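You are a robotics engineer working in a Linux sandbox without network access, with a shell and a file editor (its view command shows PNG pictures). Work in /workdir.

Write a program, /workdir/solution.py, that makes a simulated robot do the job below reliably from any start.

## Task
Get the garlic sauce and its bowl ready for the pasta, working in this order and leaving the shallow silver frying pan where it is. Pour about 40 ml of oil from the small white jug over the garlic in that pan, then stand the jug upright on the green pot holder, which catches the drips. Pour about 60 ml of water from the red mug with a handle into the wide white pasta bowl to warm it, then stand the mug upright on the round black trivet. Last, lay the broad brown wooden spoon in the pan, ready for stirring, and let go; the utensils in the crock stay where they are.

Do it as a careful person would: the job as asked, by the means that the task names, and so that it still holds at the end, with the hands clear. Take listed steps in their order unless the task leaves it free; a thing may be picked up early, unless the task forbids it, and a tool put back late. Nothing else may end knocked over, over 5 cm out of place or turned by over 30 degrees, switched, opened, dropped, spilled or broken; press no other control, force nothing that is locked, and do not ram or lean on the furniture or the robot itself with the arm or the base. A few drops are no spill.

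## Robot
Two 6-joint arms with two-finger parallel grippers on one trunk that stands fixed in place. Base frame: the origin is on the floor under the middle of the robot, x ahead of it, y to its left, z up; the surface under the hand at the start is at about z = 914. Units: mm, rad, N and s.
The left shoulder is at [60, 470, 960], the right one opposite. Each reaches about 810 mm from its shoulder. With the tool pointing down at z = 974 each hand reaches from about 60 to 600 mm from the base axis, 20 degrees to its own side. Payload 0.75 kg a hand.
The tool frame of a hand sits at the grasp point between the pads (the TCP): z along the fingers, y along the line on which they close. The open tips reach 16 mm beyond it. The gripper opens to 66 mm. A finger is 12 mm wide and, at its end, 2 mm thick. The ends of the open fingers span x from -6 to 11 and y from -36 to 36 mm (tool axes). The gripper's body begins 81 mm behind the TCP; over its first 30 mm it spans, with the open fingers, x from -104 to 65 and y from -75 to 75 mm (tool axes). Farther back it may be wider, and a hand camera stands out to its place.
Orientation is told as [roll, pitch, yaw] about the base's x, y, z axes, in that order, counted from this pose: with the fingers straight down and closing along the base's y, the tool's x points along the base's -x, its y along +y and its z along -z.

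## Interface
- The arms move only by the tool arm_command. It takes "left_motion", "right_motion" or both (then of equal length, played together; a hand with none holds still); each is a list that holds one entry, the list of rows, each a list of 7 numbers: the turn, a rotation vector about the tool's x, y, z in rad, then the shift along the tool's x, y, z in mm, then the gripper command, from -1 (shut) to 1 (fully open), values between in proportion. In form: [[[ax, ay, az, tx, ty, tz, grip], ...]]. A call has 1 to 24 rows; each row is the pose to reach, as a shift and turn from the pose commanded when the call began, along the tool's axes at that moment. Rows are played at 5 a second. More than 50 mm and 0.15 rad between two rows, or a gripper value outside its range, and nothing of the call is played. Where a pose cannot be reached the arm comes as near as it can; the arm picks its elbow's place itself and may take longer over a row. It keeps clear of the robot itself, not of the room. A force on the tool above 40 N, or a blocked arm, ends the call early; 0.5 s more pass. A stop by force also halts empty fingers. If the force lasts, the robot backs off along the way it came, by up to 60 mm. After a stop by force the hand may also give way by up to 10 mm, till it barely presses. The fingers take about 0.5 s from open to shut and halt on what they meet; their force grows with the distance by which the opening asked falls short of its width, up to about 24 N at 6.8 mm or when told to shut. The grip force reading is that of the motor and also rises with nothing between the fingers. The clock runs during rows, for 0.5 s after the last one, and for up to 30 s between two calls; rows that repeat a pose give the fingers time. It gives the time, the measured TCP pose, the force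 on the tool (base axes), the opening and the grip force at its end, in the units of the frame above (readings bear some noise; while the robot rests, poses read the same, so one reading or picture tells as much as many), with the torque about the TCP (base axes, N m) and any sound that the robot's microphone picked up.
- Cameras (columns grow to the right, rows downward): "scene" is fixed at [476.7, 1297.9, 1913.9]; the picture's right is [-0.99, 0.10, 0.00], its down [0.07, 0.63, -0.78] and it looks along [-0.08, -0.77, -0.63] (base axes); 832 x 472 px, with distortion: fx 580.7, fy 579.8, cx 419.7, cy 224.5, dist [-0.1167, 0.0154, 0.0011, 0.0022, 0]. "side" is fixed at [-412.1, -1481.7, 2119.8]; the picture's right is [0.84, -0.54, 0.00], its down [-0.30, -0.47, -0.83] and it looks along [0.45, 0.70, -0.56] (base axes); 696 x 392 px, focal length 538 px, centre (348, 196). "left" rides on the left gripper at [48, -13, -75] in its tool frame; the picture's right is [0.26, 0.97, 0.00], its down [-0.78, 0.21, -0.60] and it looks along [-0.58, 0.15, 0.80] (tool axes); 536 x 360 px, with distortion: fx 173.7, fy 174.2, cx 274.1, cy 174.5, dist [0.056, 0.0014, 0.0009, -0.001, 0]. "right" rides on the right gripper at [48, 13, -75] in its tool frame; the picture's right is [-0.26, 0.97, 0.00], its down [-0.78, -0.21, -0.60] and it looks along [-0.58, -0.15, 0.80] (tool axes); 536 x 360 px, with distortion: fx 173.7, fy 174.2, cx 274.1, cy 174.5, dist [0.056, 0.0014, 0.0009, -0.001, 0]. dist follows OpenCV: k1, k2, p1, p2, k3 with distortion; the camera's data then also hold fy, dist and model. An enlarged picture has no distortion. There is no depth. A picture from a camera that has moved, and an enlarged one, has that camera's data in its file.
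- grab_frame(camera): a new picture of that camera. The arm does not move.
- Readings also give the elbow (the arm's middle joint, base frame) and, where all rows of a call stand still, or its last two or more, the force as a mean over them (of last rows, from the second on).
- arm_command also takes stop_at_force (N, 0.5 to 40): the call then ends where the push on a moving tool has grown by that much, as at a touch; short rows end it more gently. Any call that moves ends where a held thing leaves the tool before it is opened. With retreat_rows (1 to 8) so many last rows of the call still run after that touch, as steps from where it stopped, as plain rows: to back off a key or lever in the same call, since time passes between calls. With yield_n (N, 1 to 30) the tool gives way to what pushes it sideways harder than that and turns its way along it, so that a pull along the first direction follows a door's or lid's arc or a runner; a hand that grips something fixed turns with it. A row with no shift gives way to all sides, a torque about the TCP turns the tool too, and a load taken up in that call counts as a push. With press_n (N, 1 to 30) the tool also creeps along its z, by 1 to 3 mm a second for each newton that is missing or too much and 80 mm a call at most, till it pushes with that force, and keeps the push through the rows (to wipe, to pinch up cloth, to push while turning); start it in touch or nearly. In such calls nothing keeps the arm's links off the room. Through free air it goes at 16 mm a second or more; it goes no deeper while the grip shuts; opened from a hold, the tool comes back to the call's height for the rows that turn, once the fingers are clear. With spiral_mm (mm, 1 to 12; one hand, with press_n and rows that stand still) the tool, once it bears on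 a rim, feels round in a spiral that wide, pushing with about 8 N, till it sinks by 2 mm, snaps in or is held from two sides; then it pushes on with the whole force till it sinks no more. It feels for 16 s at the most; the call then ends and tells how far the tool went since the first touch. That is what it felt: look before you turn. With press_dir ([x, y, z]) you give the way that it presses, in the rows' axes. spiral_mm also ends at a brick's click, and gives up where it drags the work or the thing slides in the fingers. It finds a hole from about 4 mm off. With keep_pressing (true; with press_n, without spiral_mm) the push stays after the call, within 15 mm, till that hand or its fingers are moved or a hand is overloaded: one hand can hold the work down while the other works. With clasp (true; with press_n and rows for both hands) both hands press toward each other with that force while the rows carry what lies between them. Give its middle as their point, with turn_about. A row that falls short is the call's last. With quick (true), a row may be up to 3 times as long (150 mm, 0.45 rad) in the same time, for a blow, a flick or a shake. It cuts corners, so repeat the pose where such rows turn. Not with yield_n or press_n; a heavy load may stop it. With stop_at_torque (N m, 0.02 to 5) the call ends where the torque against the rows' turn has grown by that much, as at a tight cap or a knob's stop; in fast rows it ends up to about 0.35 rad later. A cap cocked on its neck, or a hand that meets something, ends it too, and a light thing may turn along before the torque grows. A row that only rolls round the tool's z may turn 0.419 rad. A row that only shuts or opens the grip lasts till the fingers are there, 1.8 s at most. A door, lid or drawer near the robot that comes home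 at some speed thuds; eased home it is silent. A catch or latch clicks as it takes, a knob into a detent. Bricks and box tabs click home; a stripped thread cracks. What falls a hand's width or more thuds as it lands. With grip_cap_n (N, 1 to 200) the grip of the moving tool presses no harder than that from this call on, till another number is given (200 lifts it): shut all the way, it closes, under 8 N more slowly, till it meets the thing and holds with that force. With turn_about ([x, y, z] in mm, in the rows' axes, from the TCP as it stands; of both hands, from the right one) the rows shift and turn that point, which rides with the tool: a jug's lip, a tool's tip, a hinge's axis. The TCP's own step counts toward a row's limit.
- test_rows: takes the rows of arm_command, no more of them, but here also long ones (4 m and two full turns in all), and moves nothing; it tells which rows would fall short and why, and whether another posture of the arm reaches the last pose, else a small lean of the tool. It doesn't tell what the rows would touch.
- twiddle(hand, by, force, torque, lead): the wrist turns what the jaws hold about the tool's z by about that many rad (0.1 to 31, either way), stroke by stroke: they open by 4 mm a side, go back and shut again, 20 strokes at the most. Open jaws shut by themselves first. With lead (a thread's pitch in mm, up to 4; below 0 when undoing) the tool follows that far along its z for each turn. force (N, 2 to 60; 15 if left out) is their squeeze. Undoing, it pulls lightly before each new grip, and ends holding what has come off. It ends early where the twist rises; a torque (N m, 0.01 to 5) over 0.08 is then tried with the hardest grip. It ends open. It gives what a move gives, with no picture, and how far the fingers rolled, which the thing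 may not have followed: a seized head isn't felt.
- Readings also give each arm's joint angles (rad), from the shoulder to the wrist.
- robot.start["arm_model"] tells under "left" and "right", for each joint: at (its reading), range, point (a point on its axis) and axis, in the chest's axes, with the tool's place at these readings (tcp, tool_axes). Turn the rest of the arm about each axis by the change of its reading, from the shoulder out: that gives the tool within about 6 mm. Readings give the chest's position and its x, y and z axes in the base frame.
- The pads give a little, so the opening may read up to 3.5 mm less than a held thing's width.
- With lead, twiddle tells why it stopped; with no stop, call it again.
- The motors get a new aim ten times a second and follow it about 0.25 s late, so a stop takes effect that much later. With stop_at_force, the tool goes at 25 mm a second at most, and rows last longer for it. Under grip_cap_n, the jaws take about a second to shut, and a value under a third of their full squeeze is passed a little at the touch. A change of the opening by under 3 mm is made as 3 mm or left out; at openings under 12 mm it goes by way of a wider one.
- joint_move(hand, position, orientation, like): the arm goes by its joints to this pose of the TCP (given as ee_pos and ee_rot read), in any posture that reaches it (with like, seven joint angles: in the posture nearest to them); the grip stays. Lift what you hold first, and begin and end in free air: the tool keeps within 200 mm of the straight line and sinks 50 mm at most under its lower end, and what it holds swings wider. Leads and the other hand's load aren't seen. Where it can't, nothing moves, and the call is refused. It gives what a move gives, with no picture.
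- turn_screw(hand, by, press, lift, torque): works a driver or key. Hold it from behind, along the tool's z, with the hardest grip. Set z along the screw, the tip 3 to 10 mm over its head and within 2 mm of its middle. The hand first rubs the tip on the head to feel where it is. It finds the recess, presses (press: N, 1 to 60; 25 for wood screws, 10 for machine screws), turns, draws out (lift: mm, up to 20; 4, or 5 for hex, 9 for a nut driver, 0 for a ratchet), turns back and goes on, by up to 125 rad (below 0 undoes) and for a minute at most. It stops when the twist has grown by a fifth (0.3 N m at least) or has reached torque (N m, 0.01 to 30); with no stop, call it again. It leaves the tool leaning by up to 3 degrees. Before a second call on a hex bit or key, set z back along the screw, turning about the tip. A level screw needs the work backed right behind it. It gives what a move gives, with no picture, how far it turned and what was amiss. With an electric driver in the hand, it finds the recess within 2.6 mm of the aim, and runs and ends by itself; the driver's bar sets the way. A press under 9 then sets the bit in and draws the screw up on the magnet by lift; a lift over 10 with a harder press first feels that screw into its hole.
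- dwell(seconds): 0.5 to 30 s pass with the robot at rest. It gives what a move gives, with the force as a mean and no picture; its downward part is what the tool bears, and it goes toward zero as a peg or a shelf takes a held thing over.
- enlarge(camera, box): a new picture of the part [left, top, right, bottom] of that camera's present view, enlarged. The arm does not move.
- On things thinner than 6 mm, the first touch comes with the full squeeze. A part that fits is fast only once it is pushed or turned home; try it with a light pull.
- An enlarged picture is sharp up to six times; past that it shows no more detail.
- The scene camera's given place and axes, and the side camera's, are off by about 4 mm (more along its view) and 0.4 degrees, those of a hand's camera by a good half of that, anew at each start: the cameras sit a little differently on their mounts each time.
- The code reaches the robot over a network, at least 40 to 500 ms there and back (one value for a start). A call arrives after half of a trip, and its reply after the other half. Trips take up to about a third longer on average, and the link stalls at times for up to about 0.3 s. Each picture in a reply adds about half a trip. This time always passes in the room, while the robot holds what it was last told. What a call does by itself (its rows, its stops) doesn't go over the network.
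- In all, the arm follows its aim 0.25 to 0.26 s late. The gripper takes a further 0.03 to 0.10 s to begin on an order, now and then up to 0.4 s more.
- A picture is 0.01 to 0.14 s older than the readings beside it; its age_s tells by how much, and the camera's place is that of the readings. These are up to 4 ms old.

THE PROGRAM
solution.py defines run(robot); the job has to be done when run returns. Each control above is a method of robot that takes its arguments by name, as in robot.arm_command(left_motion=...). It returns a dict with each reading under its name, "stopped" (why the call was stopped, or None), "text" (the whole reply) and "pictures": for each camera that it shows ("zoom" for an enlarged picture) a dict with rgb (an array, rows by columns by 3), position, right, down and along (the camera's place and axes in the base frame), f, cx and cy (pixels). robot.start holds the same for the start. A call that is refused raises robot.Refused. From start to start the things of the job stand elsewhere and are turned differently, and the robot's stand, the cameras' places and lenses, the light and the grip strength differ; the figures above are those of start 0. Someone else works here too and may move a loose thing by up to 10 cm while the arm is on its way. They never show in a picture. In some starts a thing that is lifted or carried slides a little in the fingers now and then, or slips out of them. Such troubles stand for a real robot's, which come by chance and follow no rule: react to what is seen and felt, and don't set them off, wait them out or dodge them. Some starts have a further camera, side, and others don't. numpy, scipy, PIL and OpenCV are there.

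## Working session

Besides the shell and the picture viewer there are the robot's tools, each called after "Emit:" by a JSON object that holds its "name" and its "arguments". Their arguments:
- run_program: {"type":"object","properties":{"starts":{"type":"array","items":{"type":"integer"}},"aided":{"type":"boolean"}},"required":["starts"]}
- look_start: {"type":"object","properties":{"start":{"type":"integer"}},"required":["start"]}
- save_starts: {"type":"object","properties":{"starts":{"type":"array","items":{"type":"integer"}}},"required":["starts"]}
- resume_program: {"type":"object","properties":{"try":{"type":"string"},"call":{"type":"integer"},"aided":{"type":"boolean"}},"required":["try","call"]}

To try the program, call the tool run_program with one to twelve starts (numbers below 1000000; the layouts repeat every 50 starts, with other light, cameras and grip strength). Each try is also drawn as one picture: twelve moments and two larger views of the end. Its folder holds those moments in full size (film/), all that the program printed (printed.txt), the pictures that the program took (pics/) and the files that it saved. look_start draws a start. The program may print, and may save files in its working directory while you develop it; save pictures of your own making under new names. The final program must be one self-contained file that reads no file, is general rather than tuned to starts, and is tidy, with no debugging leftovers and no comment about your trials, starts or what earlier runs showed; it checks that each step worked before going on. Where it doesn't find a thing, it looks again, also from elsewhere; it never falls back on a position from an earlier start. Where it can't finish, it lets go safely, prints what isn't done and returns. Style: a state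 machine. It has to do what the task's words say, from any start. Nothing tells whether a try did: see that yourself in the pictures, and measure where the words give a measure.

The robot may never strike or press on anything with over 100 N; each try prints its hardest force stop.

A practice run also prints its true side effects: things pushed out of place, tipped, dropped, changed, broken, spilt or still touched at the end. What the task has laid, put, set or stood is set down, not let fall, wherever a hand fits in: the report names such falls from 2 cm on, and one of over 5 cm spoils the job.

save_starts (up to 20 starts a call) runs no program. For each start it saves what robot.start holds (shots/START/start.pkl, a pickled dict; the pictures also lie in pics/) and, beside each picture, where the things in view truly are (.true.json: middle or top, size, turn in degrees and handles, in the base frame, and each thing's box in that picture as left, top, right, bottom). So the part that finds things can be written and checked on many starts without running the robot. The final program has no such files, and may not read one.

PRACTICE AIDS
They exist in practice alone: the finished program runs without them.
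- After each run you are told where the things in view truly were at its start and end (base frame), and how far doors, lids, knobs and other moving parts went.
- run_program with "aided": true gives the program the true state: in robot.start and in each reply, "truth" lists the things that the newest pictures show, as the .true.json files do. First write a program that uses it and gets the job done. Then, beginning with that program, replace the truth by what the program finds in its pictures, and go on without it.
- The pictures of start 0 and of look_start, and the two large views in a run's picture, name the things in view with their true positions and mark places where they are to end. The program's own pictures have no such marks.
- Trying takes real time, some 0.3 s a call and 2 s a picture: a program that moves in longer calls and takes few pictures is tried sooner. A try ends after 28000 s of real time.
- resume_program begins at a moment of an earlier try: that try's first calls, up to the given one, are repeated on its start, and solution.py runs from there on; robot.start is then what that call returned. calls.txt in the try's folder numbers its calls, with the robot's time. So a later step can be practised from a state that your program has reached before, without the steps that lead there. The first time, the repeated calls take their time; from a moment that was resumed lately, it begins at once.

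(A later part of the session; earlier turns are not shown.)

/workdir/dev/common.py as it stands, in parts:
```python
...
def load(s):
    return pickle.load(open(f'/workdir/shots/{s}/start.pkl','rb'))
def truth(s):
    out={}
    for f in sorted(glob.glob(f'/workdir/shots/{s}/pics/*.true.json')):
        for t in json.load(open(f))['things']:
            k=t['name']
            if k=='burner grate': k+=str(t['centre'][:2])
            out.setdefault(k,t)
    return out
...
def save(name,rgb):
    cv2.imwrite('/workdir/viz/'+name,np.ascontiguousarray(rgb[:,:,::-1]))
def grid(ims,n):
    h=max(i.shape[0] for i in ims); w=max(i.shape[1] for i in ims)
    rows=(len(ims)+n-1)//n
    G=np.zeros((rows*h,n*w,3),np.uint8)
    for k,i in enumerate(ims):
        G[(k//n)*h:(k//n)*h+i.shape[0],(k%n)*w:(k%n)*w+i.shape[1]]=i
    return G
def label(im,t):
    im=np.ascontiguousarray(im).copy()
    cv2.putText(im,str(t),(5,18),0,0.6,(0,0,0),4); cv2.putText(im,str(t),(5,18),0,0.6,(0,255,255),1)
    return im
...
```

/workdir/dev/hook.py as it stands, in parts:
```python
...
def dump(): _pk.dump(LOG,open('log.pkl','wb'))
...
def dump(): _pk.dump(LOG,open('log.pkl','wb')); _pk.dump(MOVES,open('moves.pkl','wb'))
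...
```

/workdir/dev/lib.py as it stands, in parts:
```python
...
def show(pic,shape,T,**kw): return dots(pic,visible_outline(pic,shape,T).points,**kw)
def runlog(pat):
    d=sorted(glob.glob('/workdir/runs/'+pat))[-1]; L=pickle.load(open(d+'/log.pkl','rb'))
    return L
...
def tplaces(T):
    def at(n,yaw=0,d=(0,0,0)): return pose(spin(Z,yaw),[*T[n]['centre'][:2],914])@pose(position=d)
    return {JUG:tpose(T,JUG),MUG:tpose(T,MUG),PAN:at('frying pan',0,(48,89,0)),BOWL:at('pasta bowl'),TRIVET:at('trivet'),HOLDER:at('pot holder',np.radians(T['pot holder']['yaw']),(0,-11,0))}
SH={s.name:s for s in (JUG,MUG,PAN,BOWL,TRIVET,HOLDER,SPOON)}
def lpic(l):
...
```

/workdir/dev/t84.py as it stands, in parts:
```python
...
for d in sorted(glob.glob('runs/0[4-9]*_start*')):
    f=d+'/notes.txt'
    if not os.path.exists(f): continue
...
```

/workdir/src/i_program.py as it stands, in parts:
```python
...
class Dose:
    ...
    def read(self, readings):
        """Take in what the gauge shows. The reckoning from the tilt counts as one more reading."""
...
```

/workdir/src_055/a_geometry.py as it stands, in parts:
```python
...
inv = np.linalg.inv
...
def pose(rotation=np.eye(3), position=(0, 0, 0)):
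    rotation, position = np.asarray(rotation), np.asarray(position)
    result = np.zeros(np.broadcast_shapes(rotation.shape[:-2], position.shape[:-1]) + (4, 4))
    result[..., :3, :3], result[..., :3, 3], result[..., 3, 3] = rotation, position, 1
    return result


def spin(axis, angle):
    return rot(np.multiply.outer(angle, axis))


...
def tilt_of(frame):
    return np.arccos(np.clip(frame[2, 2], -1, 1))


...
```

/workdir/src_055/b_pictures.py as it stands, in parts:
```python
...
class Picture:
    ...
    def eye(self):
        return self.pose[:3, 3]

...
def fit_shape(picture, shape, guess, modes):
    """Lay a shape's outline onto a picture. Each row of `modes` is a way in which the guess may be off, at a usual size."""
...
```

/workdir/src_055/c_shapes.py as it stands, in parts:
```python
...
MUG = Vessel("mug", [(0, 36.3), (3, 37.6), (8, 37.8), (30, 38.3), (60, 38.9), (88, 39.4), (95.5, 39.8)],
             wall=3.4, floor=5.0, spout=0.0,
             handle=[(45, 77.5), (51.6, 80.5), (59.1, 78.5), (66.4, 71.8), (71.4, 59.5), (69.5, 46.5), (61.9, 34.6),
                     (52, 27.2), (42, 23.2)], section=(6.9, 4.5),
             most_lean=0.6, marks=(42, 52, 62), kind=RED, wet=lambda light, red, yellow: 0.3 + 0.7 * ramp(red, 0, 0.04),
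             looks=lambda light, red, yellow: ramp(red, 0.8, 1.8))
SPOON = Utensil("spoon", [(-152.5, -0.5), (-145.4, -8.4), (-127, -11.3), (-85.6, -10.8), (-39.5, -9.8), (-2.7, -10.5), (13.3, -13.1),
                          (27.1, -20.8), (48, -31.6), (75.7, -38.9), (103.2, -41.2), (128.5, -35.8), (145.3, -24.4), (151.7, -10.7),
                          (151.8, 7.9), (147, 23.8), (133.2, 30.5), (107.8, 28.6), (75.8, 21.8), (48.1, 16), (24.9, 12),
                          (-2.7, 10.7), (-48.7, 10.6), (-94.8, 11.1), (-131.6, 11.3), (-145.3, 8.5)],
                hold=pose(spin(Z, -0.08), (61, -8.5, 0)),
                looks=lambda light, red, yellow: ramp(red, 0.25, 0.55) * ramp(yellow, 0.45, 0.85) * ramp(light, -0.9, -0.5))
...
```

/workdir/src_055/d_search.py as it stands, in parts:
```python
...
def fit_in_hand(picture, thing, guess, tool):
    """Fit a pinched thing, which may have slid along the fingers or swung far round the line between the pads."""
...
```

View /workdir/viz/a.png

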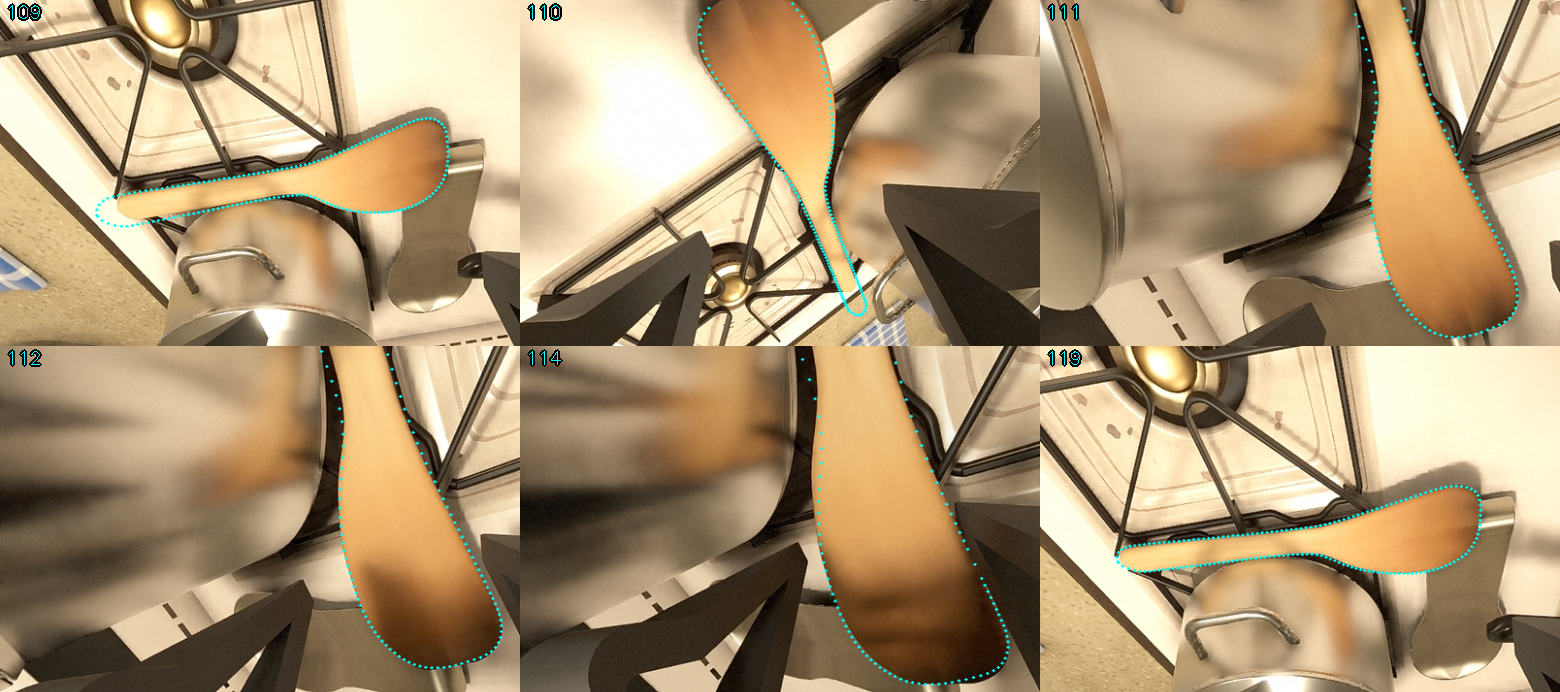

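```bash
cd /workdir/dev; cat > t87.py <<'EOF'
from lib import *
import re,os
# gather spoon views before the first shut of each run
D=[]
for d in sorted(glob.glob('/workdir/runs/0[3-9]*_start*')):
    if not os.path.exists(d+'/log.pkl') or int(os.path.basename(d)[:3])<38: continue
    s=int(d.split('start')[1])%50
    N=open(d+'/notes.txt').read()
    if 'examine spoon' not in N: continue
    N=N[N.index('examine spoon'):]; N=re.split(r' gap |STATE RECOVER',N)[0]
    idx=[int(x) for x in re.findall(r'spoon.*#(\d+)',N)]
    L=pickle.load(open(d+'/log.pkl','rb'))
    if len(idx)<3: continue
    c=np.array(truth(s)['frying pan']['centre'][:2])-[429,-192]
    T=pose(spin(Y,-np.radians(21))@spin(Z,np.pi/2),[588+c[0],-494+c[1],943])
    D.append(dict(name=os.path.basename(d),T=T,wide=L[idx[0]-1],views=[L[k] for k in idx]))
    print(D[-1]['name'][:3],d.split('start')[1],' '.join('%3.0f/%2.0f'%(np.degrees(-np.arcsin(l['frame'][0,2]*np.sign(l['frame'][2,2]))),np.degrees(np.arcsin(-l['frame'][2,0])))+('f' if l['frame'][2,2]<0 else '') for l in D[-1]['views'][:6]),(D[-1]['views'][-1]['frame']-T)[:3,3].round())
pickle.dump(D,open('spoonviews.pkl','wb'))
EOF
python t87.py
```

```text
038 0  10/-1  13/ 0  14/ 0  15/-0  15/-0 [-2. -3. -3.]
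038 3  22/ 1  22/ 1  22/ 1  21/ 1  21/ 1  20/ 1 [-6.  1.  1.]
038 8  21/ 1  21/ 0  21/ 0  20/-0  20/-0 [-11.   7.  -2.]
043 3  21/ 1  23/-0  23/-0  22/-0  20/-0 [-2.  1.  1.]
045 16   9/-2  10/-1  11/-0  12/-0  12/-0 [-4.  1. -4.]
045 18  22/ 1  22/-0  22/-0  21/-0  20/-0 [-4. -5. -1.]
046 18  14/-1  18/-0  19/-0  19/-0  20/-0 [-3. -5. -2.]
046 24  14/-1  18/-1  19/-1  20/-1  17/-0  15/-0 [-7. 14. -1.]
048 2  22/ 0  23/-0  23/-1  23/-0  23/-0  22/ 0 [ -8. -15.   1.]
052 12  21/ 0  21/-0  21/-1  20/-1  20/-1 [-5.  1. -5.]
052 2  17/-1  17/-1  17/-1  18/-1  18/-0  18/-0 [ -3. -11.  -5.]
052 25  12/-1  15/-0  16/-0  16/ 0  17/ 0  18/ 0 [-3. -3. -3.]
052 30  22/ 0  22/-0  22/-0  22/-1  21/-0  20/-0 [-12.  -3.  -7.]
052 34  23/ 3  23/-0  23/-0  22/-0  22/-0  22/-0 [-11.  -6.  -8.]
052 39  16/-0  19/-0  20/-0  20/-0  20/-0  20/-0 [-3. -0. -4.]
053 100  22/ 1  23/-0  22/-0  21/-1  21/-0 [-6.  1. -5.]
053 101  10/-1  13/-0  14/ 0  14/ 0  15/-0  15/-0 [-8. -0. -4.]
053 104  22/ 2  23/ 2  22/ 2  21/ 2  21/ 2 [-3. 10.  2.]
053 106  21/ 1  22/-0  22/-0  21/-0  21/ 0  20/-0 [-3.  6. -1.]
053 108  23/ 1  23/-0  23/-0  23/-0  22/-0  21/-0 [-10.   6.  -3.]
053 110  11/-1  15/-1  16/-1  17/-1  16/-0  15/-0 [-12.  -4.  -7.]
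055 100   7/-2   9/-1  10/-1  12/-2  12/-2 [-5. -3. -4.]
055 101  10/-1  13/-1  15/-0  15/-0  16/ 0  17/-0 [-7. -4. -4.]
055 114  23/ 1  24/-1  24/-1  24/-1  23/-0  23/-1 [-8. -4. -8.]
055 115  20/-0  20/ 0  19/ 0  19/ 0  19/ 0 [-10.  -3.  -4.]
055 117  10/-1  14/-1  15/-1  16/-1  17/-1  19/-1 [-0. -1. -3.]
055 119  12/-2  16/ 0  18/-1  18/-1  19/-1  20/-1 [-6. -1. -4.]
056 101  10/-1  13/ 1  17/-0  21/ 1  23/ 1  23/ 0 [-6.  5. -2.]
056 102  23/ 0  23/-0  23/-0  23/-0 [ -3. -10.  -2.]
056 103  23/ 1  23/ 1  23/ 0  22/-1  22/-0  21/-1 [-2. -8. -7.]
056 114  12/-1  15/-1  15/-1  15/-0  15/-1 [-5.  0. -9.]
056 124  21/ 0  21/ 0  20/ 0  20/ 0  21/ 0 [0. 9. 1.]
056 130  22/ 0  23/ 0  22/-0  22/-0  20/-0  20/-0 [-8. -3. -5.]
057 102  21/-0  20/-0  21/-0  21/-0  21/-0  20/-0 [ -5. -11.  -8.]
057 120  21/ 2  23/-0  23/ 0  22/-0  21/-0  22/-0 [-8.  2. -4.]
057 121  25/ 1  24/ 1  23/ 1  21/ 1  22/ 1 [-9. 11. -1.]
057 122  22/ 1  23/-0  23/-1  22/-1  22/-1 [-5.  6. -2.]
057 123  23/ 1  23/ 1  22/ 1  21/ 1  21/ 1 [-5.  8. -3.]
057 126  10/-1  12/-0  12/ 0  12/ 0  13/-0 [-1.  6.  0.]
057 128  23/12  24/12  26/ 9  25/ 9  23/ 9  23/ 9 [-2. 26. 12.]
```

```bash
cd /workdir/dev; sed -n '/^def fit_shape/,/^def straight/p' ../src/b_pictures.py | sed -n '9,36p'; cat > t88.py <<'EOF'
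from lib import *
D=pickle.load(open('spoonviews.pkl','rb'))
def rp(F): return np.degrees(-np.arcsin(F[0,2]*np.sign(F[2,2]))),np.degrees(np.arcsin(-F[2,0]))
def fitted(picture,start,size,roll=0.012):
    turns = np.column_stack([start[:3, :3].T * [[roll], [0.005], [0.005]], np.zeros((3, 3))])
    return fit_shape(picture, SPOON, start, size * np.vstack([turns, np.eye(6)[3:]]))
for v in (0,1):
  R=[]
  for d in D[::2]:
    l=d['views'][v]; p=lpic(l); row=[]
    for r0 in (3,33):
        F=l['frame']@pose(spin(X,np.radians(rp(l['frame'])[0]-r0)))
        f=fitted(p,F,8); a=[rp(f.pose)[0]]
        for k in range(6): f=fitted(p,f.pose,3,0.05); a.append(rp(f.pose)[0])
        row+=[a[0],a[1],a[3],a[6],f.support*100]
    R.append(row)
  R=np.array(R); print('view',v); print(R.mean(0),R.std(0)); print(R[:,[3,8]].round().astype(int).T)
EOF
OMP_NUM_THREADS=1 python t88.py
```

```text
    for slack in (16, 8, 4, 2):
        edges = linearised(picture, shape, placed(), modes)
        if edges is None:
            return Fit(guess, 0.0)
        pixels, normals, kinds, slopes = edges
        leverage = norm(slopes, axis=1).mean(0)
        if slack > 2 and leverage.max() < slack * (1.5 if slack > 8 else 1):
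            continue
        width = np.minimum(1, 2.5 * slack / leverage) if amounts.any() else 1
        trials = np.vstack([0 * amounts, random.normal(size=(2500, len(modes))) * width])
        for _ in range(5):
            strength = picture.edge_strength(pixels + np.einsum("nij,kj->kni", slopes, trials), normals, kinds, slack)
            best = trials[np.argsort(0.002 * ((amounts + trials) ** 2).sum(1) - strength.mean(1))[:25]]
            trials = np.vstack([best, np.repeat(best, 20, 0) + random.normal(size=(500, len(modes))) * best.std(0) * 0.5])
        amounts = amounts + best[0]
    for span in (4, 3, 2, 2):
        edges = linearised(picture, shape, placed(), modes)
        if edges is None:
            return Fit(guess, 0.0)
        pixels, normals, kinds, slopes = edges
        offsets, weights = picture.nearest_edges(pixels, normals, kinds, span)
        slopes, step = np.einsum("ni,nij->nj", normals, slopes), 0 * amounts
        for _ in range(6):
            trust = weights / (1 + ((offsets - slopes @ step) / (0.35 * span)) ** 2) ** 2
            step = np.linalg.solve((slopes.T * trust) @ slopes + 4 * np.eye(len(modes)), (slopes.T * trust) @ offsets - 4 * amounts)
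        amounts = amounts + step
    return Fit(placed(), picture.edge_strength(pixels + normals * (slopes @ step)[:, None], normals, kinds, 1).mean())

view 0
[ 9.6  13.14 14.37 15.03 57.17 31.22 27.8  26.26 25.52 57.31] [1.69 3.14 3.43 3.48 2.24 2.45 4.96 5.86 5.25 1.91]
[[12 15 10 14 21 19 18 16 12 14 13 11 13 12 21 14 21 18 16 11]
 [32 21 32 22 21 22 25 22 36 24 30 35 23 20 24 20 27 21 22 32]]
view 1
[ 5.19  8.07 12.05 15.27 59.39 30.82 28.65 26.47 25.31 60.09] [1.8  2.28 3.68 3.99 3.06 1.36 2.4  2.96 2.93 2.26]
[[16 21 11 20 15 11 11 21 17 12 11 14  8 12 13 15 18 21 19 19]
 [25 23 22 24 34 28 27 21 24 26 23 28 27 22 28 28 24 24 25 25]]
```

```bash
cd /workdir/dev; sed -n '100,141p' ../runs/057_start121/notes.txt | cut -c1-160 | grep -v "moved?"; python - <<'EOF'
import pickle,numpy as np
np.set_printoptions(precision=3,suppress=True,linewidth=200)
M=pickle.load(open('/workdir/runs/057_start121/moves.pkl','rb'))
for k in range(77,90):
    r=M[k]['read']; print(k+1,M[k]['control'][:5],len(M[k]['args'].get('left_motion',[[]])[0]),'%.1f'%r['t'],np.delete(r['left_joint angles'],2),r['left_finger_gap'],r['left_contact_force'])
EOF
```

```text
 71   38 look mug support 0.44 shift [ 0.1  -0.16  0.25  0.13 -0.54 -0.21] #66
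 71   39 miss [-0.12  0.2  -0.47  0.96  0.87  0.01] [21.5, -9.4, 2.0] 
 72   39 gap 6.7 
 72   39 in hand support 0.44 [1.38 2.43 3.48] tip [ 24.85 -25.07  76.62] tilt 3.0 gap 6.7 #67
 73   39 in hand support 0.38 [ 0.48 -1.64 -5.29] tip [ 26.38 -24.93  78.36] tilt 1.9 gap 5.1 #68
 73   39 STATE PLAN mug 
 73   39 plan 1 0 2.407  left az  -48 lean 0.43 sight 0.0 lip -180 head   84 spot [495. 645. 978.] rise 20 pull   0 place [657. 383. 932.] 
 73   39 STATE CARRY mug 
 75   40 in hand support 0.40 [ 1.05 -0.67  0.12] tip [ 26.12 -25.35  79.  ] tilt 1.1 gap 5.1 #69
 75   40 STATE GAUGE mug 
 76   41 in hand support 0.43 [ 0.62 -0.55 -0.03] tip [ 26.18 -24.95  78.03] tilt 11.6 gap 5.1 #73
 76   41 gauge 42 0.202 110.0 0.229 #74
 77   41 in hand support 0.44 [ 1.09  0.77 -2.56] tip [ 26.47 -24.38  77.  ] tilt 24.9 gap 4.8 #75
 77   41 gauge 52 0.434 162.0 0.232 #76
 78   41 in hand support 0.42 [ 0.51  0.07 -0.21] tip [ 26.38 -24.56  77.12] tilt 37.1 gap 4.8 #77
 78   41 gauge 62 0.647 108.0 0.255 #78
 78   41 DOSE [110.  110.5 109.5] 0.0 12 
 78   41 STATE POUR mug 
 80  142 in hand support 0.41 [0.6  0.33 0.82] tip [ 25.72 -24.95  76.26] tilt 68.8 gap 4.8 #82
 81  143 in hand support 0.40 [ 0.7  -0.44 -0.26] tip [ 25.68 -24.91  76.3 ] tilt 72.5 gap 4.8 #83
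 82  143 PEAK 72.652 72.473 0.851 
 82  143 STATE GAUGE mug 
 83  143 in hand support 0.41 [ 0.34 -0.06 -1.  ] tip [ 26.21 -24.61  76.65] tilt 30.0 gap 4.8 #84
 83  143 gauge 42 0.524 64.0 0.238 #85
 84  143 in hand support 0.42 [ 0.85 -0.51  1.41] tip [ 25.48 -25.24  76.99] tilt 41.2 gap 4.8 #86
 84  143 gauge 52 0.719 63.0 0.329 #87
 85  144 in hand support 0.43 [ 0.43  0.06 -0.37] tip [ 25.5  -25.09  77.29] tilt 50.3 gap 4.8 #88
 85  144 gauge 62 0.878 61.5 0.334 #89
 85  144 DOSE [64.  63.  61.5] 47.75 13.454 
 85  144 STATE POUR mug 
 86  144 in hand support 0.39 [ 0.62  0.7  -0.24] tip [ 25.63 -25.2   78.17] tilt 71.3 gap 4.8 #93
 87  145 in hand support 0.41 [0.9  0.08 0.19] tip [ 25.56 -25.08  78.33] tilt 74.0 gap 4.8 #94
 88  145 PEAK 75.215 74.16 0.701 
 88  145 STATE GAUGE mug 
 89  145 in hand support 0.44 [ 0.85 -0.54 -0.65] tip [ 25.8  -24.93  78.83] tilt 32.3 gap 4.8 #95
 89  145 gauge 42 0.564 35.5 0.591 #96
 90  145 in hand support 0.46 [ 0.25 -0.22  0.78] tip [ 25.37 -25.19  78.88] tilt 47.7 gap 4.5 #97
 90  145 gauge 52 0.833 36.5 0.571 #98
 91  146 in hand support 0.40 [ 0.97 -0.29 -0.11] tip [ 25.35 -25.19  79.18] tilt 59.8 gap 4.5 #99
78 arm_c 7 265.4 [-0.574  0.251  1.332  0.782  1.611  2.77 ] 4.8 [-15.1, -12.6, -12.1]
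79 arm_c 24 274.7 [-0.719  0.517  1.241  1.189  1.878  2.841] 4.8 [-16.9, -16.7, -7.7]
80 arm_c 3 276.2 [-0.721  0.518  1.239  1.194  1.878  2.841] 4.8 [-3.1, -2.7, -2.8]
81 arm_c 7 279.0 [-0.73   0.55   1.241  1.244  1.908  2.836] 4.8 [-16.5, -16.3, -6.1]
82 dwell 0 284.1 [-0.731  0.552  1.237  1.244  1.909  2.836] 4.8 [-11.3, -10.1, -5.5]
83 arm_c 14 288.6 [-0.538  0.223  1.332  0.695  1.578  2.766] 4.8 [19.3, 12.3, 2.2]
84 arm_c 6 292.7 [-0.599  0.298  1.292  0.845  1.681  2.8  ] 4.8 [-16.9, -13.4, -11.9]
85 arm_c 6 296.7 [-0.649  0.389  1.244  0.97   1.785  2.793] 4.8 [-16.8, -14.6, -10.9]
86 arm_c 19 306.3 [-0.724  0.581  1.192  1.243  1.948  2.859] 4.8 [-14.0, -14.7, -6.2]
87 arm_c 7 309.7 [-0.733  0.606  1.192  1.29   1.967  2.873] 4.8 [-3.3, -3.6, -0.9]
88 dwell 0 314.6 [-0.733  0.607  1.192  1.29   1.969  2.873] 4.8 [-3.7, -3.7, -1.4]
89 arm_c 14 318.5 [-0.56   0.274  1.278  0.749  1.656  2.787] 4.8 [19.4, 13.1, 3.9]
90 arm_c 8 323.5 [-0.637  0.401  1.197  0.949  1.812  2.838] 4.5 [-10.9, -11.0, -7.3]
```

```bash
cd /workdir/dev; python - <<'EOF'
from lib import *
L=runlog('057_start121'); ims=[]
for k in (69,83,94,99):
    l=L[k]; p=lpic(l); F=inv(p.tool)@l['frame']
    im=cv2.resize((255*(p.rgb/255.)**.6).astype(np.uint8),None,fx=2,fy=2,interpolation=cv2.INTER_CUBIC)
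    ims.append(label(show(p,MUG,l['frame'],k=2,im=im)[20:620,180:860],k))
    print(k,F[:3,2],F[:3,3])
    T=l['frame']
    for n in range(6):
        T=fit_in_hand(p,MUG,T,p.tool).pose
    print('   iterated',(inv(p.tool)@T)[:3,2],np.degrees(tilt_of(l['frame'])),np.degrees(tilt_of(T)))
save('a.png',grid(ims,2))
EOF
```

```text
69 [ 0.4   0.03 -0.92] [-28.96 -40.25  79.95]
   iterated [ 0.34 -0.01 -0.94] 1.0613664093741515 4.921020736792739
83 [ 0.36  0.08 -0.93] [-23.62 -41.92  77.95]
   iterated [ 0.3   0.1  -0.95] 72.5174949437497 70.7448111700133
94 [ 0.32  0.12 -0.94] [-20.93 -45.64  79.51]
   iterated [ 0.27  0.13 -0.96] 74.02345303118256 72.92152442971486
99 [ 0.28  0.13 -0.95] [-17.37 -46.12  80.28]
   iterated [ 0.28  0.13 -0.95] 59.786418610871294 59.41819070025551
```

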